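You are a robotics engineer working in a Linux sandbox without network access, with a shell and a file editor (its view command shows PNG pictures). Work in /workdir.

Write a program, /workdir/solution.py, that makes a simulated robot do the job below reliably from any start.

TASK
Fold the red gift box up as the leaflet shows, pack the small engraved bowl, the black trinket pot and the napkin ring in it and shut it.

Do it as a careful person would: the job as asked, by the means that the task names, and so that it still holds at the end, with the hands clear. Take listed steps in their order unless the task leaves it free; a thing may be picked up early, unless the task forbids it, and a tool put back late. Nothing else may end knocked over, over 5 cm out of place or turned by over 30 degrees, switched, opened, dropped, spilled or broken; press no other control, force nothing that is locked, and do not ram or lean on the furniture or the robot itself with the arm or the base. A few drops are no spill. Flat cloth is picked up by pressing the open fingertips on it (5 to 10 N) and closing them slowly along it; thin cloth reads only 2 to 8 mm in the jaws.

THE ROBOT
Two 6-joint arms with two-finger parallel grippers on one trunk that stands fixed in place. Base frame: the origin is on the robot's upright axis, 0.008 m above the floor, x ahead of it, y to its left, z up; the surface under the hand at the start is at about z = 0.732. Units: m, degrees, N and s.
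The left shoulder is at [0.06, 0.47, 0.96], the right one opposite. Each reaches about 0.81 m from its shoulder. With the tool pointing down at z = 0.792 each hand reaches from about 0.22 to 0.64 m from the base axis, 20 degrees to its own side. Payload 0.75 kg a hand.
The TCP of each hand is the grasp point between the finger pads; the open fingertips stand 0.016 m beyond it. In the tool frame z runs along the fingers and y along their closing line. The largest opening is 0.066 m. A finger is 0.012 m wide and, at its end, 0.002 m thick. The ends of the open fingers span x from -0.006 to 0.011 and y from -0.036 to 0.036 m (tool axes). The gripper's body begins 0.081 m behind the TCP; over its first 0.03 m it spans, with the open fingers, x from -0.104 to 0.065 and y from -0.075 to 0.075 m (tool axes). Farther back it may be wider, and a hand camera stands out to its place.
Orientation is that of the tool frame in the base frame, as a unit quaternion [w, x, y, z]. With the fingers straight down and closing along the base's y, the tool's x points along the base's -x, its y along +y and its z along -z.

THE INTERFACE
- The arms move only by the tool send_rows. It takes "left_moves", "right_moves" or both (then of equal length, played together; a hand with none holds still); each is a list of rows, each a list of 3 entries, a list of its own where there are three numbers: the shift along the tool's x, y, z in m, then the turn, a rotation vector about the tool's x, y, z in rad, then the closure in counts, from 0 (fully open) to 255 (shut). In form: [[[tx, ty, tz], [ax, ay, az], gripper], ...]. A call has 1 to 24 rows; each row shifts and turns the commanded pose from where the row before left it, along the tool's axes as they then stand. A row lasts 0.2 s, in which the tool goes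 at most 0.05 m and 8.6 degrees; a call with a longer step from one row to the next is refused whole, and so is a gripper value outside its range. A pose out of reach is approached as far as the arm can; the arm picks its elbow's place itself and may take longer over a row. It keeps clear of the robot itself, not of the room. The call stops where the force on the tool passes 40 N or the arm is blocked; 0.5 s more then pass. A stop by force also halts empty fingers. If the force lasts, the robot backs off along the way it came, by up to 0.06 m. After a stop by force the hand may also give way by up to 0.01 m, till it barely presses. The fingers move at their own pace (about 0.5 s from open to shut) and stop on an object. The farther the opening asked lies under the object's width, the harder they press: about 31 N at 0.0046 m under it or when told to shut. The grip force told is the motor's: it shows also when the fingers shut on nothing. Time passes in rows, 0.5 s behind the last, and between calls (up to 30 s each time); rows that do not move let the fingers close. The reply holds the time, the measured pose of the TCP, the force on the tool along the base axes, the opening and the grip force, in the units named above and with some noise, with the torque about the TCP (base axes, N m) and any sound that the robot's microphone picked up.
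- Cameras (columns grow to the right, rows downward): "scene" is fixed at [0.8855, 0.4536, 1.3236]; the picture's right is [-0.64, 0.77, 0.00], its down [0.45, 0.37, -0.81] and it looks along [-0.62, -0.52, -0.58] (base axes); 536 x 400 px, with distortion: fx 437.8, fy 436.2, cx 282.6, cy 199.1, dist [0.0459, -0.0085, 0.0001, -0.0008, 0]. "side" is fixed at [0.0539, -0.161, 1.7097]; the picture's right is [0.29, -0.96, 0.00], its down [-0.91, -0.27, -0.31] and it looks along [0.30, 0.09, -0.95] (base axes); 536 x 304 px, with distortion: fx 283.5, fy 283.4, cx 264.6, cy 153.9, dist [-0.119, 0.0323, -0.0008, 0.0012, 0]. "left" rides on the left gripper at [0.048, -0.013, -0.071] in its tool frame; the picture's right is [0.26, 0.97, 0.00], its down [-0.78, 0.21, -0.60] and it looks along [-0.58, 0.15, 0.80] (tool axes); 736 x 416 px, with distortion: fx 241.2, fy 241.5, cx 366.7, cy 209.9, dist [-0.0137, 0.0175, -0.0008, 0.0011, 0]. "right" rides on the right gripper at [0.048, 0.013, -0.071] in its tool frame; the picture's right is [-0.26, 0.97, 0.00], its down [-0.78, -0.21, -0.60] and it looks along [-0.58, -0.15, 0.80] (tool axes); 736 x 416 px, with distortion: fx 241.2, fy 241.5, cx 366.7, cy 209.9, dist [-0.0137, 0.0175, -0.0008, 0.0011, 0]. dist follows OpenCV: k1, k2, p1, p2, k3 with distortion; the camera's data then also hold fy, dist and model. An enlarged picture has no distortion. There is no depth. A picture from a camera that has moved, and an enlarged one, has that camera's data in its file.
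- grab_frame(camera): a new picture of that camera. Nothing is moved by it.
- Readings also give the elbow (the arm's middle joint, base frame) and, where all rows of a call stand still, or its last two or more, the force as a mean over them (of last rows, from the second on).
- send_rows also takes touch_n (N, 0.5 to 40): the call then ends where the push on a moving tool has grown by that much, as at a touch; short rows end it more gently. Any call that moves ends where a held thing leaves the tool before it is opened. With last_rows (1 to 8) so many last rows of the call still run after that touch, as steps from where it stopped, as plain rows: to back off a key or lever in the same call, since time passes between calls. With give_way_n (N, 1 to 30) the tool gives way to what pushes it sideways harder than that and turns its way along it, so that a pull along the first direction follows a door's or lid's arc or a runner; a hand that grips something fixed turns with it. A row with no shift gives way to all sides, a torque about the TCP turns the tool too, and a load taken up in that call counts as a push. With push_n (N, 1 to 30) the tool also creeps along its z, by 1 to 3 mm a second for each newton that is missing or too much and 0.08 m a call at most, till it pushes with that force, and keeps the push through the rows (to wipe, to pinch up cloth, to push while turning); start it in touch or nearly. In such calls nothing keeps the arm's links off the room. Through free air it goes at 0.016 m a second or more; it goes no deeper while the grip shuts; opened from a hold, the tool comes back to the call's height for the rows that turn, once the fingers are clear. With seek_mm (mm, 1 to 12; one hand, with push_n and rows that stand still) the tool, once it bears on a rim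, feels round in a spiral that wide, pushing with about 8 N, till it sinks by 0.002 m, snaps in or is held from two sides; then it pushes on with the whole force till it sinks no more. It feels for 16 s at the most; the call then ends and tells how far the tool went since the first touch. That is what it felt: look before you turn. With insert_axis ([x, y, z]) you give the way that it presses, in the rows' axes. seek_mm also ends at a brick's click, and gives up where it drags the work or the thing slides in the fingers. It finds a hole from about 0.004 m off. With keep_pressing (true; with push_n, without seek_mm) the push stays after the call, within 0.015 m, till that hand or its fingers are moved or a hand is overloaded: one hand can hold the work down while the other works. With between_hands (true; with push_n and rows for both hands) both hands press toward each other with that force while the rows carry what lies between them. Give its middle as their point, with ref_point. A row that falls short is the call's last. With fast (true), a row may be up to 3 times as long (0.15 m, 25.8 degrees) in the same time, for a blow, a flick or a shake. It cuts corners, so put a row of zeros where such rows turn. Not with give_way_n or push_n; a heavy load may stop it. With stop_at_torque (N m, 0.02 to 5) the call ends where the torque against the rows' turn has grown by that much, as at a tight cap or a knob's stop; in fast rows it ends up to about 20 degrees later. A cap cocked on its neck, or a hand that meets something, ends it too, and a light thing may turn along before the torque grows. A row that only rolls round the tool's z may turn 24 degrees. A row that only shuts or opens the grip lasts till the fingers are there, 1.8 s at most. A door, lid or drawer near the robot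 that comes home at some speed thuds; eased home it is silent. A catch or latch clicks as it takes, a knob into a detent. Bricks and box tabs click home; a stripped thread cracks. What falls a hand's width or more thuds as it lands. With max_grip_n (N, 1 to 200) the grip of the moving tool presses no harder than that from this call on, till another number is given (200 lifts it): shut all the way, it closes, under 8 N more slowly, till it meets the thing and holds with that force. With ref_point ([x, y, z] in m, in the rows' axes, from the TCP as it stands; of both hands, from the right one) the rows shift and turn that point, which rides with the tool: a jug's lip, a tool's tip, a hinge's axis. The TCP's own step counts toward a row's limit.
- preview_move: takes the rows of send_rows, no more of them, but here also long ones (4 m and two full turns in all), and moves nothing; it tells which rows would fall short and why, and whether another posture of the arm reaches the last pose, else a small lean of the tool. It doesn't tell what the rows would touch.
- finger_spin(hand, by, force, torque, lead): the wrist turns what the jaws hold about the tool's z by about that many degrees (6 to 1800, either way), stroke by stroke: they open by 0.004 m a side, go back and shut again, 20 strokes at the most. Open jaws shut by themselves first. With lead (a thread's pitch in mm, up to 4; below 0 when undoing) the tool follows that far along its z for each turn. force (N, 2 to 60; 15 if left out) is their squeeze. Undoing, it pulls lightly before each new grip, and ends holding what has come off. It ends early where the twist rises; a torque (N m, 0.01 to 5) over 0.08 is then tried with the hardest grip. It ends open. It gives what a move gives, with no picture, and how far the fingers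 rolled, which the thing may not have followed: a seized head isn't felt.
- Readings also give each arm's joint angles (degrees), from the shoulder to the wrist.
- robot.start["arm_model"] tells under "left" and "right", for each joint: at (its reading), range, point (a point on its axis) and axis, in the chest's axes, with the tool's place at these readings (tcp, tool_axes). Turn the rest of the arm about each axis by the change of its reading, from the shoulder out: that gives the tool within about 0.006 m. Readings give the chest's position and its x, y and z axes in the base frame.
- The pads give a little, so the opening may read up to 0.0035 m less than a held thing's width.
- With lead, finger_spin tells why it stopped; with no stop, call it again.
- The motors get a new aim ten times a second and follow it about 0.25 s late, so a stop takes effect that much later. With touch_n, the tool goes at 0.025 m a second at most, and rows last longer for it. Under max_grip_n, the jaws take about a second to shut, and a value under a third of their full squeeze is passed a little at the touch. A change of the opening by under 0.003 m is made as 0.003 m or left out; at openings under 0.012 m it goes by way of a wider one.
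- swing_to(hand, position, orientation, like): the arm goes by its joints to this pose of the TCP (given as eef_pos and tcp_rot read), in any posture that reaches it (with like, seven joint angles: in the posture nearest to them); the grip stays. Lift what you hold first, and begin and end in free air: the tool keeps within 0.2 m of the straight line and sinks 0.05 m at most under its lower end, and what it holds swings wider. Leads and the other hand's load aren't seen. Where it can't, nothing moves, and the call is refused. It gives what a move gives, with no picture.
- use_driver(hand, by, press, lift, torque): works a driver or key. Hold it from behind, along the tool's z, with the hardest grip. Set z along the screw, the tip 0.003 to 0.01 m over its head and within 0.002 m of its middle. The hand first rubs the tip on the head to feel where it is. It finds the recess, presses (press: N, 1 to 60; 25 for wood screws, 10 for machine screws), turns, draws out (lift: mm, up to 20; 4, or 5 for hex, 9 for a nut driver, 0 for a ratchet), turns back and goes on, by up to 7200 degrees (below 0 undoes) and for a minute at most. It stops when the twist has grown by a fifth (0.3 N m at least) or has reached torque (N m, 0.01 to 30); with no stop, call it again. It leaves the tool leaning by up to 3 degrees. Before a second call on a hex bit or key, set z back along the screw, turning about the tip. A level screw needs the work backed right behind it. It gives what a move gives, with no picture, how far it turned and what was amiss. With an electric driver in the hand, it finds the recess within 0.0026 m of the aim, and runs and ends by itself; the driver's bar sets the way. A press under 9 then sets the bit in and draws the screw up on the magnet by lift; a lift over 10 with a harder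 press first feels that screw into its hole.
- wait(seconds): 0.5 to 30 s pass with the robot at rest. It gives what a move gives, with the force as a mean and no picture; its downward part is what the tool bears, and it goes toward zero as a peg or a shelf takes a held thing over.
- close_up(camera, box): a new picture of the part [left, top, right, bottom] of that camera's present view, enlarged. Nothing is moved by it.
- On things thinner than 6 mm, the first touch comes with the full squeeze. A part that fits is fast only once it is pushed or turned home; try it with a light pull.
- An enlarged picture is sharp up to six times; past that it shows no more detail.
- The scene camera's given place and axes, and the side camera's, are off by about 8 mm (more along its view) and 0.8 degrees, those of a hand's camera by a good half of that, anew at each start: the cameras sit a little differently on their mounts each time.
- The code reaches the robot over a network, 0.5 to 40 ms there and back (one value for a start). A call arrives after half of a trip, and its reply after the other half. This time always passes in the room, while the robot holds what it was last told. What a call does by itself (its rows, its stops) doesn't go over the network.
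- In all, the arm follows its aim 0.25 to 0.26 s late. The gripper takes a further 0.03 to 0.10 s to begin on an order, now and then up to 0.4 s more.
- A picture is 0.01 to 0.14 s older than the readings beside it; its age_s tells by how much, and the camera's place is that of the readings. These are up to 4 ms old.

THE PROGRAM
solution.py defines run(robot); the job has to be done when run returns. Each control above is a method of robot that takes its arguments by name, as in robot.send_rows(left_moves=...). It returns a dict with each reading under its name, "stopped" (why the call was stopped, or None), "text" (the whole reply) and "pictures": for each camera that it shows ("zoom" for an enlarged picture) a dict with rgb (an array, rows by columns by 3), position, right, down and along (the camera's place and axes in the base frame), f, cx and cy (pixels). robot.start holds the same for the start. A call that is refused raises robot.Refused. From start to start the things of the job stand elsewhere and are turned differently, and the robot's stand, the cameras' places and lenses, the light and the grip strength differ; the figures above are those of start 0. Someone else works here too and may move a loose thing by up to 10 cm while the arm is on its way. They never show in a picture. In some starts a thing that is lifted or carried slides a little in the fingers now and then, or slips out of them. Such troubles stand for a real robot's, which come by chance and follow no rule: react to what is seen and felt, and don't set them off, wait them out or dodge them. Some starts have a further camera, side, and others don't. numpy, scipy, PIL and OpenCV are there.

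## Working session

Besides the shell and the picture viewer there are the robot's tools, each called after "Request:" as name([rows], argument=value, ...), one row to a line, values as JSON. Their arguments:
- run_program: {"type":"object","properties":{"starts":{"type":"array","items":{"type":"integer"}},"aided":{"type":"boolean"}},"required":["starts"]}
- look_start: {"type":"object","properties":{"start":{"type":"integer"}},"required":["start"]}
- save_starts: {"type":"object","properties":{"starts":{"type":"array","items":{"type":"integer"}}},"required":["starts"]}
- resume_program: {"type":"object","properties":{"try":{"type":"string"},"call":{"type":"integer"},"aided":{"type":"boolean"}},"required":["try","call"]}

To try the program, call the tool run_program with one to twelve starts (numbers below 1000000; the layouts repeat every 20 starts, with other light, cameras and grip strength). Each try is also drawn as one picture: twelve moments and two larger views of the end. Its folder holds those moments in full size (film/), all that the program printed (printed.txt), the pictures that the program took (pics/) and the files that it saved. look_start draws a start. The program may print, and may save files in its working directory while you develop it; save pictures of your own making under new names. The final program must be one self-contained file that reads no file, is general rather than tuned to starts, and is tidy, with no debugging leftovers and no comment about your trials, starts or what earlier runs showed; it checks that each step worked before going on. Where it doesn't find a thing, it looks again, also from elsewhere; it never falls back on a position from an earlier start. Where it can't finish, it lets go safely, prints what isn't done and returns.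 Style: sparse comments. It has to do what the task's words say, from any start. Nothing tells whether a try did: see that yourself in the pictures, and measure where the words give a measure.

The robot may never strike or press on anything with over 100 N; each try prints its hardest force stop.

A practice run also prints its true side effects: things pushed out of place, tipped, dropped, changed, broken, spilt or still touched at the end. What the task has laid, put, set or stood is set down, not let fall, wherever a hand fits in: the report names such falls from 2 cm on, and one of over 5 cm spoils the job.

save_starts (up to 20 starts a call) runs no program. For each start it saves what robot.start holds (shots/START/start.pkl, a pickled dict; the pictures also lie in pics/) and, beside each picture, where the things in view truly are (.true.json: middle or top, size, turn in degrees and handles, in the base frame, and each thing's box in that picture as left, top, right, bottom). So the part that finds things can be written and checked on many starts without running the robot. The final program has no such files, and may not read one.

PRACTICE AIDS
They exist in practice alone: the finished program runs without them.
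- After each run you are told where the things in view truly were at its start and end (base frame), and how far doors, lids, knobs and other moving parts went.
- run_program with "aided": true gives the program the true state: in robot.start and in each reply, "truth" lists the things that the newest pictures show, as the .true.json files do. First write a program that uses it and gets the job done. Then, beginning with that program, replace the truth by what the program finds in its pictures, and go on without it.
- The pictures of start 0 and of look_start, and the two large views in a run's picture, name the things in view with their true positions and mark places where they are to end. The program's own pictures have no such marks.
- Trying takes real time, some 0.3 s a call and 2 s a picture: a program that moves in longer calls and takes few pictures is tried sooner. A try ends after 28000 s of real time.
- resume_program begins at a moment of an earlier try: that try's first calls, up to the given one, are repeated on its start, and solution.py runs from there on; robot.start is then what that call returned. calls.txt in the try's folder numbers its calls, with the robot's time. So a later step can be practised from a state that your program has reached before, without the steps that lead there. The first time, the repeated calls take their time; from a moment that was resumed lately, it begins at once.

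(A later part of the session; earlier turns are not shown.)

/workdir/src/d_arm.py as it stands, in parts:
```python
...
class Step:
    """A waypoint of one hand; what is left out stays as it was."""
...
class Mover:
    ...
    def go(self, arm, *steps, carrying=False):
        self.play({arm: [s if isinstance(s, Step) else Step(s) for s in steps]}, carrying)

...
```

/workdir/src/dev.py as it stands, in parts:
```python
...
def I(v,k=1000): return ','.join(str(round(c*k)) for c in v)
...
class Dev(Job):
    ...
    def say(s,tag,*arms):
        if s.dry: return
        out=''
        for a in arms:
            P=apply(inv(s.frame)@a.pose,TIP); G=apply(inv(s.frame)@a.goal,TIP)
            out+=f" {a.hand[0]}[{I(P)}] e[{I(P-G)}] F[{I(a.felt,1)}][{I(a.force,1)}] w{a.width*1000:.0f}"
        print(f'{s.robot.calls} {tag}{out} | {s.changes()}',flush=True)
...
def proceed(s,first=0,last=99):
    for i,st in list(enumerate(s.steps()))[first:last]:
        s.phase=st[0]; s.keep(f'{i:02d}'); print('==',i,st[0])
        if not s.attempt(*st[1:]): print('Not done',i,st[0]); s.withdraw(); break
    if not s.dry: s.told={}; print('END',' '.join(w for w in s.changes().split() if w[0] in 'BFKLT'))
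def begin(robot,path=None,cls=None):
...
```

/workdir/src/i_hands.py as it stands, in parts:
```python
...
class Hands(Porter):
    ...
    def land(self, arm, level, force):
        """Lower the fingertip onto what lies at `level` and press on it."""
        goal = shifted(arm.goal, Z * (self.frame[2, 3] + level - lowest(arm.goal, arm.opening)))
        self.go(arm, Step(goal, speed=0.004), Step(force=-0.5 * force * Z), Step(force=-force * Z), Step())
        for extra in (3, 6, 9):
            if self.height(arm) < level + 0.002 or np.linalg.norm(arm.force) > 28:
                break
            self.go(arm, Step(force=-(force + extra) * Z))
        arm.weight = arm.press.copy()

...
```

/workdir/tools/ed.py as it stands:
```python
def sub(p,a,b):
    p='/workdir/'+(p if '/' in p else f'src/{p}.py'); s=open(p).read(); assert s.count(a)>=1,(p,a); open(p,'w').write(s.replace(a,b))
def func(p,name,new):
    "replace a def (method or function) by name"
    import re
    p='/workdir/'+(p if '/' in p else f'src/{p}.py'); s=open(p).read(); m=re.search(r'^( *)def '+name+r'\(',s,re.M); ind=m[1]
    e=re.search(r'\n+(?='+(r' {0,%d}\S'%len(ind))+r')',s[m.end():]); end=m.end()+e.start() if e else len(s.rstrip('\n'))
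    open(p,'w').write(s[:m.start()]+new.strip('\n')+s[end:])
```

```bash
cd /workdir && PYTHONPATH=tools python3 - <<'E'
from ed import *
sub('i_hands',"np.linalg.norm(arm.force) > 28:\n                break\n            self.go(arm, Step(force=-(force + extra)","np.linalg.norm(arm.force) > min(28, force + 13):\n                break\n            self.go(arm, Step(force=-(force + extra)")
E
cat src/x_all.py; cat > src/x.py <<'E'
from dev import *  # BUILD-DROP
class D(Dev):
    def land(s,arm,*a):
        super().land(arm,*a); s.say(f'landed {I(arm.press,1)}',arm)
def run(robot): proceed(begin(robot,'105_start408/11',D),11,12)
E
./bb; cat bb; cat bfinal
```

```text
from dev import *  # BUILD-DROP
def run(robot): proceed(begin(robot))
#!/bin/sh
cd /workdir && python3 build.py a_geom b_model c_vision d_arm e_track f_find g_eyes h_items i_hands j_job dev x
#!/bin/sh
cd /workdir && python3 build.py a_geom b_model c_vision d_arm e_track f_find g_eyes h_items i_hands j_job && python3 -m pyflakes solution.py 2>/dev/null; python3 -c "import solution" && wc -l solution.py
```

Request:
resume_program(try="105_start408", call=500, aided=true)

```text
start 408: the program ran to its end; ended at 1059 s after 37 calls; force stops 0; side effects: none; picture: runs/106_start408/film.png
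truly, at the start (base frame, m): red gift box middle [0.409, 0.106, 0.747], turned 15.0 degrees; small engraved bowl middle [0.288, -0.184, 0.757], turned -111.0 degrees; red gift box inside top [0.409, 0.108, 0.748], turned 15.0 degrees; black trinket pot middle [0.497, -0.21, 0.756], turned 119.0 degrees; napkin ring middle [0.376, -0.235, 0.758], turned -27.0 degrees; red gift box left side middle [0.29, 0.075, 0.747], turned to 0.0 degrees (shut 90.0, open 0.0); red gift box left back ear middle [0.262, 0.184, 0.747], turned to 0.0 degrees (shut 90.0, open 0.0); red gift box back wall middle [0.381, 0.216, 0.747], turned to -0.0 degrees (shut 90.0, open 0.0); red gift box left front ear middle [0.319, -0.034, 0.747], turned to -0.0 degrees (shut 90.0, open 0.0); red gift box front wall middle [0.438, -0.003, 0.747], turned to -0.0 degrees (shut 90.0, open 0.0); red gift box inner wall middle [0.453, -0.061, 0.747], turned to -0.0 degrees (shut 90.0, open 0.0); red gift box left lid wing middle [0.244, 0.295, 0.747], turned to 0.0 degrees (shut 90.0, open 0.0); red gift box wall top middle [0.445, -0.032, 0.747], turned to -0.0 degrees (shut 90.0, open 0.0); red gift box lid middle [0.354, 0.32, 0.747], turned to 0.0 degrees (shut 90.0, open 0.0); red gift box right side middle [0.529, 0.137, 0.747], turned to 0.0 degrees (shut 90.0, open 0.0); red gift box right back ear middle [0.5, 0.246, 0.747], turned to 0.0 degrees (shut 90.0, open 0.0)
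truly, at the end (base frame, m): red gift box middle [0.373, -0.123, 0.747], turned -1.0 degrees; small engraved bowl middle [0.339, -0.46, 0.757], turned -115.0 degrees; red gift box inside top [0.373, -0.121, 0.748], turned -1.0 degrees; black trinket pot middle [0.494, -0.373, 0.756], turned 119.0 degrees; napkin ring middle [0.377, -0.373, 0.758], turned -27.0 degrees; red gift box lid middle [0.376, 0.098, 0.747], turned to 0.0 degrees (shut 90.0, open 0.0); red gift box back wall middle [0.375, -0.01, 0.747], turned to -0.0 degrees (shut 90.0, open 0.0); red gift box right lid wing middle [0.466, 0.1, 0.767], turned to 95.9 degrees (shut 90.0, open 0.0); red gift box left lid wing middle [0.286, 0.103, 0.767], turned to 93.9 degrees (shut 90.0, open 0.0); red gift box right back ear middle [0.441, -0.039, 0.773], turned to 86.7 degrees (shut 90.0, open 0.0); red gift box left back ear middle [0.307, -0.037, 0.773], turned to 86.2 degrees (shut 90.0, open 0.0); red gift box lid flap middle [0.378, 0.185, 0.768], turned to 76.7 degrees (shut 90.0, open 0.0); red gift box right side middle [0.469, -0.125, 0.773], turned to 89.7 degrees (shut 90.0, open 0.0); red gift box left side middle [0.276, -0.121, 0.773], turned to 89.6 degrees (shut 90.0, open 0.0); red gift box inner wall middle [0.371, -0.203, 0.773], turned to 85.5 degrees (shut 90.0, open 0.0); red gift box wall top middle [0.371, -0.207, 0.8], turned to 93.7 degrees (shut 90.0, open 0.0)
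truly, parts that move: red gift box left side turns from 90 (shut) to 0 (open) degrees: 0 at the start, 0 to 147.1 on the way, 89.6 at the end; red gift box left back ear turns from 90 (shut) to 0 (open) degrees: 0 at the start, -28.6 to 147.1 on the way, 86.2 at the end; red gift box back wall turns from 90 (shut) to 0 (open) degrees: -0 at the start, -1.1 to 0.1 on the way, -0 at the end; red gift box left front ear turns from 90 (shut) to 0 (open) degrees: -0 at the start, -28.6 to 146.7 on the way, 89.6 at the end; red gift box front wall turns from 90 (shut) to 0 (open) degrees: -0 at the start, -0 to 90.5 on the way, 89.5 at the end; red gift box inner wall turns from 90 (shut) to 0 (open) degrees: -0 at the start, -0 to 110 on the way, 85.5 at the end; red gift box left lid wing turns from 90 (shut) to 0 (open) degrees: 0 at the start, 0 to 158.5 on the way, 93.9 at the end; red gift box wall top turns from 90 (shut) to 0 (open) degrees: -0 at the start, -2.1 to 97.4 on the way, 93.7 at the end
END F=90 K=77 T=94
```

```bash
cd /workdir && cat runs/106_start408/log.txt | cut -c1-200; cp src/x_all.py src/x.py; ./bfinal; sed -n 1,330p solution.py
```

```text
KEEP 11 500
== 11 the lid flap
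504 see 0.95 382,-109,748y-0  | F=90 I=86 T=94 bowl=339,-460,757 box=379,-113,747y-1 fBE=87 fFE=90 fS=90 fW=96 nBE=86 nFE=90 nS=90 nW=94 pot=494,-373,756 ring=377,-373,758
508 landed 0,0,-22 r[-4,181,3] e[-4,-4,-1] F[0,-1,-18][5,9,20] w0 | 
509 see 0.90 382,-109,748y-0  | 
512 landed 0,0,-7 l[-1,321,3] e[-1,2,2] F[0,-3,-12][1,-2,21] w66 | box=378,-113,747y-1
lifted tuck 18
527 landed 0,0,-22 r[-2,180,3] e[-2,-4,-1] F[-2,-4,-14][5,8,19] w0 | K=18 box=375,-119,747y-1
528 see 0.90 379,-114,748y-0  | 
536 see 0.88 378,-114,748y-0 K77 | K=77
END F=90 K=77 T=94
1682 solution.py
import collections
import contextlib
import functools
import itertools
import math
import re

import cv2
import numpy as np
from scipy.signal import fftconvolve
from scipy.spatial import cKDTree
from scipy.spatial.transform import Rotation

HANDS = ("left", "right")
X, Y, Z = np.eye(3)


def unit(v):
    v = np.asarray(v, float)
    return v / max(np.linalg.norm(v), 1e-12)


def rot(w):
    return cv2.Rodrigues(np.asarray(w, float))[0]


def rotvec(R):
    return Rotation.from_matrix(R).as_rotvec()


def turn(axis, degrees):
    return rot(np.asarray(axis, float) * math.radians(degrees))


def pose(R=None, p=(0, 0, 0)):
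    T = np.eye(4)
    if R is not None:
        T[:3, :3] = R
    T[:3, 3] = p
    return T


def inv(T):
    return pose(T[:3, :3].T, -T[:3, :3].T @ T[:3, 3])


def apply(T, points):
    return np.asarray(points, float) @ T[:3, :3].T + T[:3, 3]


def twist(x):
    return pose(rot(x[3:6]), x[:3])


def about(point, axis, degrees):
    R = turn(axis, degrees)
    return pose(R, point - R @ point)


def shifted(T, by):
    return pose(None, by) @ T


def bearing(v, zero=X):
    """Degrees from `zero` round to v, seen from above."""
    return math.degrees(math.atan2(np.cross(zero, v)[2], zero[:2] @ v[:2]))


def between(A, B, s):
    R = A[:3, :3] @ rot(s * rotvec(A[:3, :3].T @ B[:3, :3]))
    return pose(R, A[:3, 3] + s * (B[:3, 3] - A[:3, 3]))


def gap(A, B):
    """Distance (m) and angle (degrees) between two poses."""
    return (np.linalg.norm(A[:3, 3] - B[:3, 3]),
            math.degrees(np.linalg.norm(rotvec(A[:3, :3].T @ B[:3, :3]))))


def peak(score):
    return np.unravel_index(np.argmax(score), score.shape)


class Chain:
    """Kinematics of one arm in the base frame; angles in degrees."""

    def __init__(self, model, chest):
        real = [i for i, a in enumerate(model["axis"]) if np.linalg.norm(a) > 0.5]
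        self.real = real
        self.at = np.array(model["at"], float)[real]
        self.range = np.array(model["range"], float)[real]
        self.point = np.array(model["point"], float)[real] + chest
        self.axis = np.array([unit(model["axis"][i]) for i in real])
        U, _, V = np.linalg.svd(np.array(model["tool_axes"], float).T)
        self.tool = pose(U @ V, np.array(model["tcp"]) + chest)

    def links(self, q):
        T, points, axes = np.eye(4), [], []
        for p, a, d in zip(self.point, self.axis, q - self.at):
            points.append(T[:3, :3] @ p + T[:3, 3])
            axes.append(T[:3, :3] @ a)
            T = T @ about(p, a, d)
        return T @ self.tool, np.array(points), np.array(axes)

    def fk(self, q):
        return self.links(q)[0]

    def jacobian(self, q):
        T, points, axes = self.links(q)
        return T, np.vstack([np.cross(axes, T[:3, 3] - points).T, axes.T])

    def ik(self, goal, q):
        q = np.array(q, float)
        for _ in range(40):
            T, J = self.jacobian(q)
            e = np.r_[goal[:3, 3] - T[:3, 3], rotvec(goal[:3, :3] @ T[:3, :3].T)]
            if np.abs(e).max() < 2e-5:
                return q, True
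            step = np.degrees(np.linalg.solve(J.T @ J + 1e-5 * np.eye(6), J.T @ e))
            q = np.clip(q + step * min(1.0, 20 / np.abs(step).max()), *self.range.T)
        return q, False


# The blank in its own frame: x toward the far side wall, y toward the lid, z up, origin mid-floor.
CARD = 0.0032
HALF_X, HALF_Y, WALL = 0.0965, 0.0865, 0.0532


def mirrored(half):
    return half + [(-x, y) for x, y in reversed(half)]


def blank_panels():
    """name: (parent, hinge point, hinge axis, outline); outlines in mm."""
    panels = {
        "floor": (None, (0, 0), X, mirrored([(96.5, -86.5), (96.5, 86.5)])),
        "front": ("floor", (0, -86.5), -X, mirrored([(96.5, -86.5), (98, -93), (98, -139.7)])),
        "top": ("front", (0, -139.7), -X, mirrored([(93.4, -139.7), (93.2, -146.3)])),
        "inner": ("top", (0, -146.3), -X, mirrored(
            [(93.2, -146.3), (90.3, -195.8), (70.7, -195.8), (68.2, -198.7), (37.9, -198.7), (35, -195.8)])),
        "back": ("floor", (0, 86.5), X, mirrored([(97, 86.5), (97, 139.7)])),
        "lid": ("back", (0, 139.7), X, mirrored(
            [(93.7, 139.7), (93.7, 145.3), (92, 145.3), (92, 296), (93.7, 296), (93.7, 303.2)])),
        "tuck": ("lid", (0, 303.2), X, mirrored([(88, 303.2), (76.3, 347.6)])),
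    }
    for tag, s in (("far", 1), ("near", -1)):
        def flip(points, t=1):
            return [(s * x, t * y) for x, y in points]
        ear = [(100, 83.2), (100, 142.2), (137.3, 142.2), (147.6, 122.4), (147.6, 83.2)]
        wing = [(92, 145.3), (101.6, 146.7), (110.2, 152.2), (120, 162.8), (129, 176.4), (138, 194.5),
                (138, 277.7), (93.7, 296), (92, 296)]
        side = [(96.5, -83.2), (149.7, -83.2), (149.7, 83.2), (96.5, 83.2)]
        panels[tag + "_side"] = ("floor", (s * 96.5, 0), -s * Y, flip(side))
        panels[tag + "_front_ear"] = (tag + "_side", (0, -83.2), -X, flip(ear, -1))
        panels[tag + "_back_ear"] = (tag + "_side", (0, 83.2), X, flip(ear))
        panels[tag + "_wing"] = ("lid", (s * 92, 0), -s * Y, flip(wing))
    return {k: (parent, np.array([*hinge, 0.0]) / 1000, axis, np.array(outline, float) / 1000)
            for k, (parent, hinge, axis, outline) in panels.items()}


PANELS = blank_panels()
NAMES = list(PANELS)
FOLDS = NAMES[1:]
SLOTS = [np.array([(s * 35, -82.5), (s * 71.6, -82.5), (s * 71.6, -77.5), (s * 35, -77.5)]) / 1000 for s in (1, -1)]


def inside(polygon, points):
    x, y = points[:, :1], points[:, 1:2]
    (x0, y0), (x1, y1) = polygon.T, np.roll(polygon, -1, 0).T
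    crosses = ((y0 > y) != (y1 > y)) & (x < x0 + (y - y0) * (x1 - x0) / (y1 - y0 + 1e-12))
    return crosses.sum(1) % 2 == 1


def edge_samples(step=0.004):
    """Points along both faces' borders: panel number, point, outward normal, and whether the card is cut there."""
    samples = []
    for i, ring, sense in [(i, PANELS[k][3], 1) for i, k in enumerate(NAMES)] + [(0, s, -1) for s in SLOTS]:
        for a, b in zip(ring, np.roll(ring, -1, 0)):
            count = int(np.linalg.norm(b - a) / step)
            if count < 2:
                continue
            points = a + (b - a) * ((np.arange(count) + 0.5) / count)[:, None]
            out = unit([b[1] - a[1], a[0] - b[0]])
            if inside(ring, points[:1] + 1e-4 * out)[0] == (sense > 0):
                out = -out
            joined = np.any([inside(PANELS[k][3], points + 5e-4 * out) for k in NAMES if k != NAMES[i]], 0)
            samples += [(i, [*p, z], [*out, 0], not crease) for p, crease in zip(points, joined)
                        for z in (CARD / 2, -CARD / 2)]
    return map(np.array, zip(*samples))


def face_samples(outline, step=0.005):
    points = np.mgrid[tuple(slice(a + 1e-4, b, step) for a, b in zip(outline.min(0), outline.max(0)))].reshape(2, -1).T
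    return np.pad(points[inside(outline, points)], ((0, 0), (0, 1)))


EDGE_OWNER, EDGE_POINT, EDGE_NORMAL, EDGE_CUT = edge_samples()
FACES = {k: face_samples(PANELS[k][3]) for k in NAMES}


def panel_poses(frame, angles):
    poses = {"floor": frame}
    for k in FOLDS:
        parent, hinge, axis, _ = PANELS[k]
        poses[k] = poses[parent] @ about(hinge, axis, angles.get(k, 0.0))
    return poses


def carried(poses, owners=EDGE_OWNER, points=EDGE_POINT):
    """Where points of the flat blank are once their panels stand at these poses."""
    T = np.array([poses[k] for k in NAMES])[owners]
    return np.einsum("nij,nj->ni", T[:, :3, :3], points) + T[:, :3, 3]


# Cross-sections of a finger from its tip back, in the tool's frame with y from the closing face.
FINGER = np.array([[(x, y, z) for x in xs for y in ys] for z, xs, ys in (
    (16, (-2.5, 7.5), (0, 2)), (-29, (-18, 17), (2, 22)), (-45, (-25, 22), (4, 60)), (-64, (-30, 30), (4, 60)))]) / 1000


def sample(image, pixels):
    pixels = pixels.astype(np.float32)
    return cv2.remap(image, pixels[..., 0], pixels[..., 1], cv2.INTER_LINEAR, borderMode=cv2.BORDER_REPLICATE)


def camera_reading(picture):
    U, _, V = np.linalg.svd(np.array([picture["right"], picture["down"], picture["along"]]).T)
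    return pose(U @ V, picture["position"])


class Shot:
    """A picture from a hand's camera, with the joint readings that go with it."""

    def __init__(self, picture, arm):
        self.arm = arm
        self.q = arm.chain.ik(camera_reading(picture) @ inv(arm.nominal_mount), arm.q)[0]
        self.f = np.array([picture["f"], picture.get("fy", picture["f"])])
        self.centre = np.array([picture["cx"], picture["cy"]])
        self.dist = np.array(picture.get("dist", np.zeros(5)), float)
        self.rgb = cv2.GaussianBlur(picture["rgb"].astype(np.float32), (0, 0), 0.8)
        r, g, b = np.moveaxis(self.rgb, 2, 0)
        self.redness = r - np.maximum(g, b)
        self.red = np.clip((self.redness / (r + 10) - 0.2) / 0.2, 0, 1)
        self.width = arm.width

    def fingers(self):
        """Mask of the hand's own fingers and the picture's margin."""
        mask = np.pad(np.zeros(np.subtract(self.red.shape, 2), np.float32), 1, constant_values=1)
        for side in (1, -1):
            sections = apply(inv(self.arm.mount), (FINGER + self.width / 2 * Y) * [1, side, 1])
            px = (sections[..., :2] / np.maximum(sections[..., 2:], 0.004) * self.f + self.centre).astype(np.int32)
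            for a, b in zip(px, px[1:]):
                cv2.fillConvexPoly(mask, cv2.convexHull(np.vstack([a, b])), 1)
        return cv2.dilate(mask, np.ones((5, 5)))

    def hidden(self):
        """The same with the other dark parts of the robot."""
        dark = (self.red < 0.5) & (self.rgb.max(2) < 70) | (self.rgb.max(2) < 40)
        dark = cv2.morphologyEx(dark.astype(np.float32), cv2.MORPH_OPEN, np.ones((9, 9)))
        return np.maximum(self.fingers, cv2.dilate(dark, np.ones((5, 5))))

    @property
    def camera(self):
        return self.arm.chain.fk(self.q + self.arm.offsets) @ self.arm.mount

    def pixels(self, points):
        """Pixels of points given in the camera's frame."""
        x, y = np.moveaxis(points[..., :2] / np.maximum(points[..., 2:], 1e-4), -1, 0)
        r2 = np.minimum(x * x + y * y, 4.0)
        k1, k2, p1, p2, k3 = self.dist
        x, y = np.clip(x, -9, 9), np.clip(y, -9, 9)
        radial = 1 + r2 * (k1 + r2 * (k2 + r2 * k3))
        return np.stack([x * radial + 2 * p1 * x * y + p2 * (r2 + 2 * x * x),
                         y * radial + p1 * (r2 + 2 * y * y) + 2 * p2 * x * y], -1) * self.f + self.centre

    def lookup(self, image, points):
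        """What a layer of the picture shows at a grid of points in the room, and whether each is in sight."""
        px = self.pixels(apply(inv(self.camera), points))
        return sample(image, px), sample(self.fingers, px) < 0.1


TIP = np.array([0.0025, 0.0, 0.016])
OPEN = 0.066
WRIST, REACH = 0.2, 0.56
PLATE = np.array([0.165, np.inf, 0.83])
# Per joint: stiffness (N m per degree), friction's play (degrees), and play and sag per N m of weight borne.
STIFFNESS = np.array([3.0, 4.2, 3.5, 0.6, 0.8, 0.5])
PLAY = np.array([0.165, 0.46, 0.39, 0.17, 0.21, 0.22])
LOADED_PLAY = np.array([0, 0.1, 0, 0, 0, 0])
SAG = np.array([0, 0.21, 0.08, 0.5, 0.3, 0])


class Failed(Exception):
    pass


class Lost(Failed):
    pass


def mm(*p):
    return np.array(p, float) / 1000


def leaning(dx, dy):
    """Direction of the fingers when the hand leans toward +x by dx and toward +y by dy degrees."""
    return -unit([math.tan(math.radians(dx)), math.tan(math.radians(dy)), 1])


def lowest(T, opening):
    """Height of the lowest corner of the fingertips."""
    return apply(T, [TIP + [x, y * opening / 2, 0] for x in (-0.005, 0.005) for y in (1, -1)])[:, 2].min()


def tool(tip, along, jaw, offset=0.0):
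    """Tool pose with the fingers along `along`, closing along `jaw`, and the tip point `offset` up the jaw at `tip`."""
    z = unit(along)
    y = unit(jaw - z * (np.asarray(jaw) @ z))
    R = np.c_[np.cross(y, z), y, z]
    return pose(R, np.asarray(tip) - R @ (TIP + offset * Y))


def read_pose(reply, hand):
    w, x, y, z = reply[hand + "_tcp_rot"]
    return pose(Rotation.from_quat([x, y, z, w]).as_matrix(), reply[hand + "_eef_pos"])


class Arm:
    """One arm: the motors' readings, their calibration and the pose last commanded."""
```

```bash
cd /workdir && cp -r src bak/src_106 && cp solution.py bak/final_106.py
```

```text
(no output)
```

Request:
run_program(starts=[500,501,502,503,504,505,506,507,508,509])

```text
start 500: the program ran to its end; ended at 1378 s after 662 calls; force stops 0; side effects: none; picture: runs/107_start500/film.png
truly, at the start (base frame, m): red gift box middle [0.295, 0.002, 0.733], turned -30.0 degrees; small engraved bowl middle [0.301, -0.364, 0.745], turned 70.0 degrees; red gift box inside top [0.295, 0.003, 0.735], turned -30.0 degrees; black trinket pot middle [0.313, -0.259, 0.744], turned -58.0 degrees; napkin ring middle [0.485, -0.27, 0.744], turned -1.0 degrees; red gift box right front ear middle [0.345, -0.157, 0.733], turned to -0.0 degrees (shut 90.0, open 0.0); red gift box inner wall middle [0.208, -0.148, 0.733], turned to -0.0 degrees (shut 90.0, open 0.0); red gift box back wall middle [0.351, 0.1, 0.733], turned to -0.0 degrees (shut 90.0, open 0.0); red gift box left side middle [0.188, 0.063, 0.733], turned to 0.0 degrees (shut 90.0, open 0.0); red gift box wall top middle [0.223, -0.122, 0.733], turned to -0.0 degrees (shut 90.0, open 0.0); red gift box front wall middle [0.238, -0.096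, 0.733], turned to -0.0 degrees (shut 90.0, open 0.0); red gift box right side middle [0.401, -0.06, 0.733], turned to 0.0 degrees (shut 90.0, open 0.0); red gift box left back ear middle [0.244, 0.161, 0.733], turned to 0.0 degrees (shut 90.0, open 0.0); red gift box right back ear middle [0.457, 0.038, 0.733], turned to 0.0 degrees (shut 90.0, open 0.0); red gift box left front ear middle [0.132, -0.034, 0.733], turned to -0.0 degrees (shut 90.0, open 0.0); red gift box lid middle [0.405, 0.193, 0.733], turned to 0.0 degrees (shut 90.0, open 0.0)
truly, at the end (base frame, m): red gift box middle [0.386, -0.105, 0.733], turned -1.0 degrees; small engraved bowl middle [0.388, -0.135, 0.748], turned 38.0 degrees; red gift box inside top [0.386, -0.103, 0.735], turned -1.0 degrees; black trinket pot middle [0.44, -0.077, 0.747], turned -44.0 degrees; napkin ring middle [0.339, -0.077, 0.747], turned -47.0 degrees; red gift box wall top middle [0.384, -0.188, 0.786], turned to 91.2 degrees (shut 90.0, open 0.0); red gift box front wall middle [0.384, -0.192, 0.76], turned to 89.5 degrees (shut 90.0, open 0.0); red gift box inner wall middle [0.384, -0.185, 0.76], turned to 88.0 degrees (shut 90.0, open 0.0); red gift box lid flap middle [0.384, -0.18, 0.763], turned to 87.0 degrees (shut 90.0, open 0.0); red gift box right front ear middle [0.451, -0.19, 0.76], turned to 89.6 degrees (shut 90.0, open 0.0); red gift box left lid wing middle [0.294, -0.099, 0.765], turned to 90.8 degrees (shut 90.0, open 0.0); red gift box left side middle [0.289, -0.103, 0.76], turned to 89.7 degrees (shut 90.0, open 0.0); red gift box lid middle [0.386, -0.098, 0.786], turned to 92.8 degrees (shut 90.0, open 0.0); red gift box right lid wing middle [0.476, -0.103, 0.765], turned to 93.6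 degrees (shut 90.0, open 0.0); red gift box right side middle [0.482, -0.107, 0.76], turned to 89.6 degrees (shut 90.0, open 0.0); red gift box left back ear middle [0.32, -0.02, 0.76], turned to 89.5 degrees (shut 90.0, open 0.0)
truly, parts that move: red gift box right front ear turns from 90 (shut) to 0 (open) degrees: -0 at the start, -26.9 to 149.4 on the way, 89.6 at the end; red gift box inner wall turns from 90 (shut) to 0 (open) degrees: -0 at the start, -0 to 106.5 on the way, 88 at the end; red gift box back wall turns from 90 (shut) to 0 (open) degrees: -0 at the start, -0.5 to 90.5 on the way, 87.7 at the end; red gift box left side turns from 90 (shut) to 0 (open) degrees: 0 at the start, 0 to 145.9 on the way, 89.7 at the end; red gift box wall top turns from 90 (shut) to 0 (open) degrees: -0 at the start, -2.1 to 97.3 on the way, 91.2 at the end; red gift box front wall turns from 90 (shut) to 0 (open) degrees: -0 at the start, -0.1 to 90.6 on the way, 89.5 at the end; red gift box right side turns from 90 (shut) to 0 (open) degrees: 0 at the start, 0 to 146 on the way, 89.6 at the end; red gift box left back ear turns from 90 (shut) to 0 (open) degrees: 0 at the start, -26.7 to 146.6 on the way, 89.5 at the end

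start 501: the program ran to its end; ended at 1453 s after 707 calls; force stops 1, the hardest at 40 N; side effects: none; picture: runs/107_start501/film.png
truly, at the start (base frame, m): red gift box middle [0.401, 0.247, 0.734], turned -5.0 degrees; small engraved bowl middle [0.317, -0.11, 0.745], turned -143.0 degrees; red gift box inside top [0.401, 0.249, 0.736], turned -5.0 degrees; black trinket pot middle [0.453, -0.038, 0.745], turned 44.0 degrees; napkin ring middle [0.551, -0.142, 0.744], turned -174.0 degrees; red gift box inner wall middle [0.384, 0.075, 0.734], turned to -0.0 degrees (shut 90.0, open 0.0); red gift box back wall middle [0.411, 0.36, 0.734], turned to -0.0 degrees (shut 90.0, open 0.0); red gift box wall top middle [0.387, 0.105, 0.734], turned to -0.0 degrees (shut 90.0, open 0.0); red gift box right back ear middle [0.534, 0.347, 0.734], turned to 0.0 degrees (shut 90.0, open 0.0); red gift box lid middle [0.422, 0.467, 0.734], turned to 0.0 degrees (shut 90.0, open 0.0); red gift box front wall middle [0.39, 0.134, 0.734], turned to -0.0 degrees (shut 90.0, open 0.0); red gift box right side middle [0.523, 0.235, 0.734], turned to 0.0 degrees (shut 90.0, open 0.0); red gift box right lid wing middle [0.534, 0.46, 0.734], turned to 0.0 degrees (shut 90.0, open 0.0); red gift box left back ear middle [0.289, 0.371, 0.734], turned to 0.0 degrees (shut 90.0, open 0.0); red gift box left front ear middle [0.268, 0.147, 0.734], turned to -0.0 degrees (shut 90.0, open 0.0); red gift box left side middle [0.278, 0.259, 0.734], turned to 0.0 degrees (shut 90.0, open 0.0)
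truly, at the end (base frame, m): red gift box middle [0.385, -0.098, 0.734], turned 1.0 degrees; small engraved bowl middle [0.385, -0.124, 0.748], turned -152.0 degrees; red gift box inside top [0.385, -0.096, 0.736], turned 1.0 degrees; black trinket pot middle [0.334, -0.07, 0.748], turned 0.0 degrees; napkin ring middle [0.435, -0.072, 0.747], turned -173.0 degrees; red gift box wall top middle [0.387, -0.182, 0.787], turned to 93.0 degrees (shut 90.0, open 0.0); red gift box left front ear middle [0.32, -0.183, 0.761], turned to 89.6 degrees (shut 90.0, open 0.0); red gift box front wall middle [0.387, -0.185, 0.761], turned to 89.5 degrees (shut 90.0, open 0.0); red gift box inner wall middle [0.387, -0.178, 0.761], turned to 86.2 degrees (shut 90.0, open 0.0); red gift box lid flap middle [0.387, -0.173, 0.758], turned to 85.2 degrees (shut 90.0, open 0.0); red gift box right front ear middle [0.454, -0.18, 0.761], turned to 89.6 degrees (shut 90.0, open 0.0); red gift box left side middle [0.288, -0.1, 0.761], turned to 89.9 degrees (shut 90.0, open 0.0); red gift box left lid wing middle [0.293, -0.096, 0.763], turned to 89.7 degrees (shut 90.0, open 0.0); red gift box lid middle [0.385, -0.091, 0.784], turned to 94.6 degrees (shut 90.0, open 0.0); red gift box right lid wing middle [0.476, -0.092, 0.763], turned to 92.3 degrees (shut 90.0, open 0.0); red gift box right side middle [0.482, -0.096, 0.761], turned to 89.7 degrees (shut 90.0, open 0.0)
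truly, parts that move: red gift box inner wall turns from 90 (shut) to 0 (open) degrees: -0 at the start, -0 to 109.1 on the way, 86.2 at the end; red gift box back wall turns from 90 (shut) to 0 (open) degrees: -0 at the start, -1.2 to 90.5 on the way, 87.7 at the end; red gift box wall top turns from 90 (shut) to 0 (open) degrees: -0 at the start, -1.2 to 103.5 on the way, 93 at the end; red gift box right back ear turns from 90 (shut) to 0 (open) degrees: 0 at the start, -24.6 to 148.5 on the way, 89.5 at the end; red gift box lid turns from 90 (shut) to 0 (open) degrees: 0 at the start, -1 to 94.6 on the way, 94.6 at the end; red gift box front wall turns from 90 (shut) to 0 (open) degrees: -0 at the start, -0 to 90.5 on the way, 89.5 at the end; red gift box right side turns from 90 (shut) to 0 (open) degrees: 0 at the start, 0 to 145.2 on the way, 89.7 at the end; red gift box right lid wing turns from 90 (shut) to 0 (open) degrees: 0 at the start, 0 to 157.4 on the way, 92.3 at the end
Trouble: the box isn't where it was

start 502: the program ran to its end; ended at 1387 s after 672 calls; force stops 0; side effects: none; picture: runs/107_start502/film.png
truly, at the start (base frame, m): red gift box middle [0.28, 0.073, 0.733], turned 25.0 degrees; small engraved bowl middle [0.276, -0.232, 0.744], turned -70.0 degrees; red gift box inside top [0.28, 0.074, 0.735], turned 25.0 degrees; black trinket pot middle [0.346, -0.168, 0.744], turned -177.0 degrees; napkin ring middle [0.534, -0.166, 0.744], turned -121.0 degrees; red gift box right side middle [0.391, 0.126, 0.733], turned to 0.0 degrees (shut 90.0, open 0.0); red gift box right front ear middle [0.44, 0.024, 0.733], turned to -0.0 degrees (shut 90.0, open 0.0); red gift box right back ear middle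 [0.343, 0.227, 0.733], turned to 0.0 degrees (shut 90.0, open 0.0); red gift box front wall middle [0.329, -0.029, 0.733], turned to -0.0 degrees (shut 90.0, open 0.0); red gift box wall top middle [0.342, -0.056, 0.733], turned to -0.0 degrees (shut 90.0, open 0.0); red gift box back wall middle [0.232, 0.175, 0.733], turned to -0.0 degrees (shut 90.0, open 0.0); red gift box inner wall middle [0.354, -0.083, 0.733], turned to -0.0 degrees (shut 90.0, open 0.0); leaflet middle [0.645, 0.235, 0.864], turned -97.0 degrees; red gift box left front ear middle [0.218, -0.082, 0.733], turned to -0.0 degrees (shut 90.0, open 0.0); red gift box left side middle [0.169, 0.02, 0.733], turned to 0.0 degrees (shut 90.0, open 0.0); red gift box right lid wing middle [0.285, 0.324, 0.733], turned to 0.0 degrees (shut 90.0, open 0.0)
truly, at the end (base frame, m): red gift box middle [0.38, -0.101, 0.733], turned -1.0 degrees; small engraved bowl middle [0.378, -0.144, 0.747], turned -73.0 degrees; red gift box inside top [0.38, -0.099, 0.735], turned -1.0 degrees; black trinket pot middle [0.328, -0.084, 0.747], turned 158.0 degrees; napkin ring middle [0.429, -0.083, 0.747], turned -152.0 degrees; red gift box wall top middle [0.379, -0.184, 0.786], turned to 92.1 degrees (shut 90.0, open 0.0); red gift box left front ear middle [0.312, -0.184, 0.76], turned to 89.6 degrees (shut 90.0, open 0.0); red gift box front wall middle [0.379, -0.188, 0.76], turned to 89.5 degrees (shut 90.0, open 0.0); red gift box inner wall middle [0.379, -0.181, 0.76], turned to 87.1 degrees (shut 90.0, open 0.0); red gift box lid flap middle [0.379, -0.176, 0.758], turned to 85.4 degrees (shut 90.0, open 0.0); red gift box right front ear middle [0.446, -0.185, 0.76], turned to 89.6 degrees (shut 90.0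, open 0.0); red gift box left side middle [0.283, -0.1, 0.76], turned to 89.6 degrees (shut 90.0, open 0.0); red gift box lid middle [0.38, -0.094, 0.783], turned to 94.4 degrees (shut 90.0, open 0.0); red gift box left lid wing middle [0.288, -0.096, 0.762], turned to 90.1 degrees (shut 90.0, open 0.0); red gift box right lid wing middle [0.471, -0.098, 0.762], turned to 91.2 degrees (shut 90.0, open 0.0); red gift box right side middle [0.477, -0.102, 0.76], turned to 89.6 degrees (shut 90.0, open 0.0)
truly, parts that move: red gift box right side turns from 90 (shut) to 0 (open) degrees: 0 at the start, 0 to 143.1 on the way, 89.6 at the end; red gift box right front ear turns from 90 (shut) to 0 (open) degrees: -0 at the start, -19 to 147.9 on the way, 89.6 at the end; red gift box right back ear turns from 90 (shut) to 0 (open) degrees: 0 at the start, -19 to 145.9 on the way, 89.6 at the end; red gift box front wall turns from 90 (shut) to 0 (open) degrees: -0 at the start, -0 to 90.6 on the way, 89.5 at the end; red gift box wall top turns from 90 (shut) to 0 (open) degrees: -0 at the start, -0.3 to 99 on the way, 92.1 at the end; red gift box back wall turns from 90 (shut) to 0 (open) degrees: -0 at the start, -1 to 90.5 on the way, 87.9 at the end; red gift box inner wall turns from 90 (shut) to 0 (open) degrees: -0 at the start, -0 to 100.1 on the way, 87.1 at the end; red gift box left front ear turns from 90 (shut) to 0 (open) degrees: -0 at the start, -27.9 to 147.1 on the way, 89.6 at the end

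start 503: the program ran to its end; ended at 1396 s after 682 calls; force stops 0; side effects: none; picture: runs/107_start503/film.png
truly, at the start (base frame, m): red gift box middle [0.365, 0.044, 0.741], turned 23.0 degrees; small engraved bowl middle [0.287, -0.183, 0.751], turned -107.0 degrees; red gift box inside top [0.364, 0.046, 0.742], turned 23.0 degrees; black trinket pot middle [0.549, -0.193, 0.751], turned -62.0 degrees; napkin ring middle [0.324, -0.278, 0.751], turned -165.0 degrees; red gift box left side middle [0.251, -0.003, 0.741], turned to 0.0 degrees (shut 90.0, open 0.0); red gift box inner wall middle [0.432, -0.115, 0.741], turned to -0.0 degrees (shut 90.0, open 0.0); red gift box left back ear middle [0.208, 0.1, 0.741], turned to 0.0 degrees (shut 90.0, open 0.0); red gift box left front ear middle [0.295, -0.107, 0.741], turned to -0.0 degrees (shut 90.0, open 0.0); red gift box back wall middle [0.321, 0.149, 0.741], turned to -0.0 degrees (shut 90.0, open 0.0); red gift box wall top middle [0.42, -0.087, 0.741], turned to -0.0 degrees (shut 90.0, open 0.0); red gift box front wall middle [0.409, -0.06, 0.741], turned to -0.0 degrees (shut 90.0, open 0.0); red gift box right side middle [0.478, 0.092, 0.741], turned to 0.0 degrees (shut 90.0, open 0.0); red gift box left lid wing middle [0.174, 0.208, 0.741], turned to 0.0 degrees (shut 90.0, open 0.0); red gift box lid middle [0.279, 0.248, 0.741], turned to -0.0 degrees (shut 90.0, open 0.0); red gift box right back ear middle [0.434, 0.196, 0.741], turned to 0.0 degrees (shut 90.0, open 0.0)
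truly, at the end (base frame, m): red gift box middle [0.385, -0.111, 0.741], turned 1.0 degrees; small engraved bowl middle [0.389, -0.136, 0.754], turned -104.0 degrees; red gift box inside top [0.385, -0.109, 0.742], turned 1.0 degrees; black trinket pot middle [0.337, -0.084, 0.754], turned -107.0 degrees; napkin ring middle [0.436, -0.084, 0.754], turned 177.0 degrees; red gift box wall top middle [0.386, -0.194, 0.794], turned to 94.3 degrees (shut 90.0, open 0.0); red gift box left front ear middle [0.318, -0.195, 0.767], turned to 89.6 degrees (shut 90.0, open 0.0); red gift box front wall middle [0.386, -0.198, 0.768], turned to 89.5 degrees (shut 90.0, open 0.0); red gift box lid flap middle [0.385, -0.186, 0.772], turned to 87.5 degrees (shut 90.0, open 0.0); red gift box inner wall middle [0.385, -0.191, 0.767], turned to 84.9 degrees (shut 90.0, open 0.0); red gift box right front ear middle [0.453, -0.194, 0.768], turned to 89.6 degrees (shut 90.0, open 0.0); red gift box left lid wing middle [0.294, -0.108, 0.774], turned to 92.8 degrees (shut 90.0, open 0.0); red gift box left side middle [0.288, -0.112, 0.768], turned to 90.1 degrees (shut 90.0, open 0.0); red gift box lid middle [0.385, -0.104, 0.794], turned to 92.2 degrees (shut 90.0, open 0.0); red gift box right lid wing middle [0.475, -0.106, 0.774], turned to 93.8 degrees (shut 90.0, open 0.0); red gift box right side middle [0.481, -0.11, 0.768], turned to 89.7 degrees (shut 90.0, open 0.0)
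truly, parts that move: red gift box left side turns from 90 (shut) to 0 (open) degrees: 0 at the start, 0 to 146.6 on the way, 90.1 at the end; red gift box inner wall turns from 90 (shut) to 0 (open) degrees: -0 at the start, -0 to 108.6 on the way, 84.9 at the end; red gift box left back ear turns from 90 (shut) to 0 (open) degrees: 0 at the start, -27.9 to 156.5 on the way, 89.5 at the end; red gift box left front ear turns from 90 (shut) to 0 (open) degrees: -0 at the start, -27.9 to 150.3 on the way, 89.6 at the end; red gift box back wall turns from 90 (shut) to 0 (open) degrees: -0 at the start, -1 to 90.5 on the way, 87.6 at the end; red gift box wall top turns from 90 (shut) to 0 (open) degrees: -0 at the start, -0.1 to 107.6 on the way, 94.3 at the end; red gift box front wall turns from 90 (shut) to 0 (open) degrees: -0 at the start, -0 to 90.5 on the way, 89.5 at the end; red gift box right side turns from 90 (shut) to 0 (open) degrees: 0 at the start, 0 to 143.3 on the way, 89.7 at the end

start 504: the program ran to its end; ended at 1418 s after 684 calls; force stops 0; side effects: none; picture: runs/107_start504/film.png
truly, at the start (base frame, m): red gift box middle [0.415, 0.158, 0.745], turned 16.0 degrees; small engraved bowl middle [0.299, -0.177, 0.756], turned -69.0 degrees; red gift box inside top [0.414, 0.16, 0.746], turned 16.0 degrees; black trinket pot middle [0.413, -0.122, 0.754], turned -136.0 degrees; napkin ring middle [0.62, -0.077, 0.755], turned -170.0 degrees; red gift box left side middle [0.296, 0.124, 0.745], turned to 0.0 degrees (shut 90.0, open 0.0); red gift box back wall middle [0.384, 0.267, 0.745], turned to -0.0 degrees (shut 90.0, open 0.0); red gift box left back ear middle [0.265, 0.233, 0.745], turned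 to 0.0 degrees (shut 90.0, open 0.0); red gift box front wall middle [0.446, 0.049, 0.745], turned to -0.0 degrees (shut 90.0, open 0.0); red gift box right side middle [0.533, 0.192, 0.745], turned to 0.0 degrees (shut 90.0, open 0.0); red gift box left front ear middle [0.327, 0.016, 0.745], turned to -0.0 degrees (shut 90.0, open 0.0); red gift box wall top middle [0.454, 0.02, 0.745], turned to -0.0 degrees (shut 90.0, open 0.0); red gift box right back ear middle [0.502, 0.3, 0.745], turned to 0.0 degrees (shut 90.0, open 0.0); red gift box inner wall middle [0.462, -0.008, 0.745], turned to -0.0 degrees (shut 90.0, open 0.0); red gift box right front ear middle [0.564, 0.084, 0.745], turned to -0.0 degrees (shut 90.0, open 0.0); red gift box lid middle [0.354, 0.371, 0.745], turned to 0.0 degrees (shut 90.0, open 0.0)
truly, at the end (base frame, m): red gift box middle [0.382, -0.11, 0.745], turned 0.0 degrees; small engraved bowl middle [0.391, -0.137, 0.759], turned 31.0 degrees; red gift box inside top [0.382, -0.108, 0.746], turned 0.0 degrees; black trinket pot middle [0.339, -0.08, 0.757], turned 180.0 degrees; napkin ring middle [0.437, -0.082, 0.758], turned -19.0 degrees; red gift box wall top middle [0.382, -0.193, 0.798], turned to 91.9 degrees (shut 90.0, open 0.0); red gift box left front ear middle [0.315, -0.194, 0.772], turned to 89.6 degrees (shut 90.0, open 0.0); red gift box front wall middle [0.382, -0.197, 0.772], turned to 89.5 degrees (shut 90.0, open 0.0); red gift box inner wall middle [0.382, -0.19, 0.772], turned to 87.3 degrees (shut 90.0, open 0.0); red gift box lid flap middle [0.382, -0.185, 0.769], turned to 85.2 degrees (shut 90.0, open 0.0); red gift box right front ear middle [0.45, -0.193, 0.772], turned to 89.6 degrees (shut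 90.0, open 0.0); red gift box left side middle [0.285, -0.11, 0.772], turned to 89.7 degrees (shut 90.0, open 0.0); red gift box left lid wing middle [0.29, -0.106, 0.774], turned to 90.8 degrees (shut 90.0, open 0.0); red gift box lid middle [0.382, -0.103, 0.795], turned to 94.6 degrees (shut 90.0, open 0.0); red gift box right lid wing middle [0.473, -0.105, 0.774], turned to 91.4 degrees (shut 90.0, open 0.0); red gift box right side middle [0.479, -0.109, 0.772], turned to 89.7 degrees (shut 90.0, open 0.0)
truly, parts that move: red gift box left side turns from 90 (shut) to 0 (open) degrees: 0 at the start, 0 to 148.3 on the way, 89.7 at the end; red gift box back wall turns from 90 (shut) to 0 (open) degrees: -0 at the start, -0.7 to 90.5 on the way, 87.7 at the end; red gift box left back ear turns from 90 (shut) to 0 (open) degrees: 0 at the start, -34.2 to 152 on the way, 89.5 at the end; red gift box front wall turns from 90 (shut) to 0 (open) degrees: -0 at the start, -0 to 90.5 on the way, 89.5 at the end; red gift box right side turns from 90 (shut) to 0 (open) degrees: 0 at the start, 0 to 144.3 on the way, 89.7 at the end; red gift box left front ear turns from 90 (shut) to 0 (open) degrees: -0 at the start, -34.3 to 146.8 on the way, 89.6 at the end; red gift box wall top turns from 90 (shut) to 0 (open) degrees: -0 at the start, -0.3 to 97.3 on the way, 91.9 at the end; red gift box right back ear turns from 90 (shut) to 0 (open) degrees: 0 at the start, -22.3 to 148.7 on the way, 89.5 at the end

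start 505: the program ran to its end; ended at 1474 s after 722 calls; force stops 0; side effects: none; picture: runs/107_start505/film.png
truly, at the start (base frame, m): red gift box middle [0.385, 0.131, 0.737], turned 20.0 degrees; small engraved bowl middle [0.328, -0.196, 0.748], turned -96.0 degrees; red gift box inside top [0.384, 0.133, 0.739], turned 20.0 degrees; black trinket pot middle [0.518, -0.184, 0.747], turned -34.0 degrees; napkin ring middle [0.526, -0.094, 0.749], turned 7.0 degrees; red gift box left side middle [0.269, 0.089, 0.737], turned to 0.0 degrees (shut 90.0, open 0.0); red gift box back wall middle [0.346, 0.237, 0.737], turned to -0.0 degrees (shut 90.0, open 0.0); red gift box front wall middle [0.424, 0.025, 0.737], turned to -0.0 degrees (shut 90.0, open 0.0); red gift box left back ear middle [0.231, 0.194, 0.737], turned to 0.0 degrees (shut 90.0, open 0.0); red gift box left front ear middle [0.308, -0.017, 0.737], turned to -0.0 degrees (shut 90.0, open 0.0); red gift box inner wall middle [0.444, -0.031, 0.737], turned to -0.0 degrees (shut 90.0, open 0.0); red gift box wall top middle [0.434, -0.003, 0.737], turned to -0.0 degrees (shut 90.0, open 0.0); red gift box right side middle [0.5, 0.173, 0.737], turned to 0.0 degrees (shut 90.0, open 0.0); red gift box right back ear middle [0.462, 0.279, 0.737], turned to 0.0 degrees (shut 90.0, open 0.0); red gift box right front ear middle [0.539, 0.068, 0.737], turned to -0.0 degrees (shut 90.0, open 0.0); red gift box lid middle [0.309, 0.339, 0.737], turned to 0.0 degrees (shut 90.0, open 0.0)
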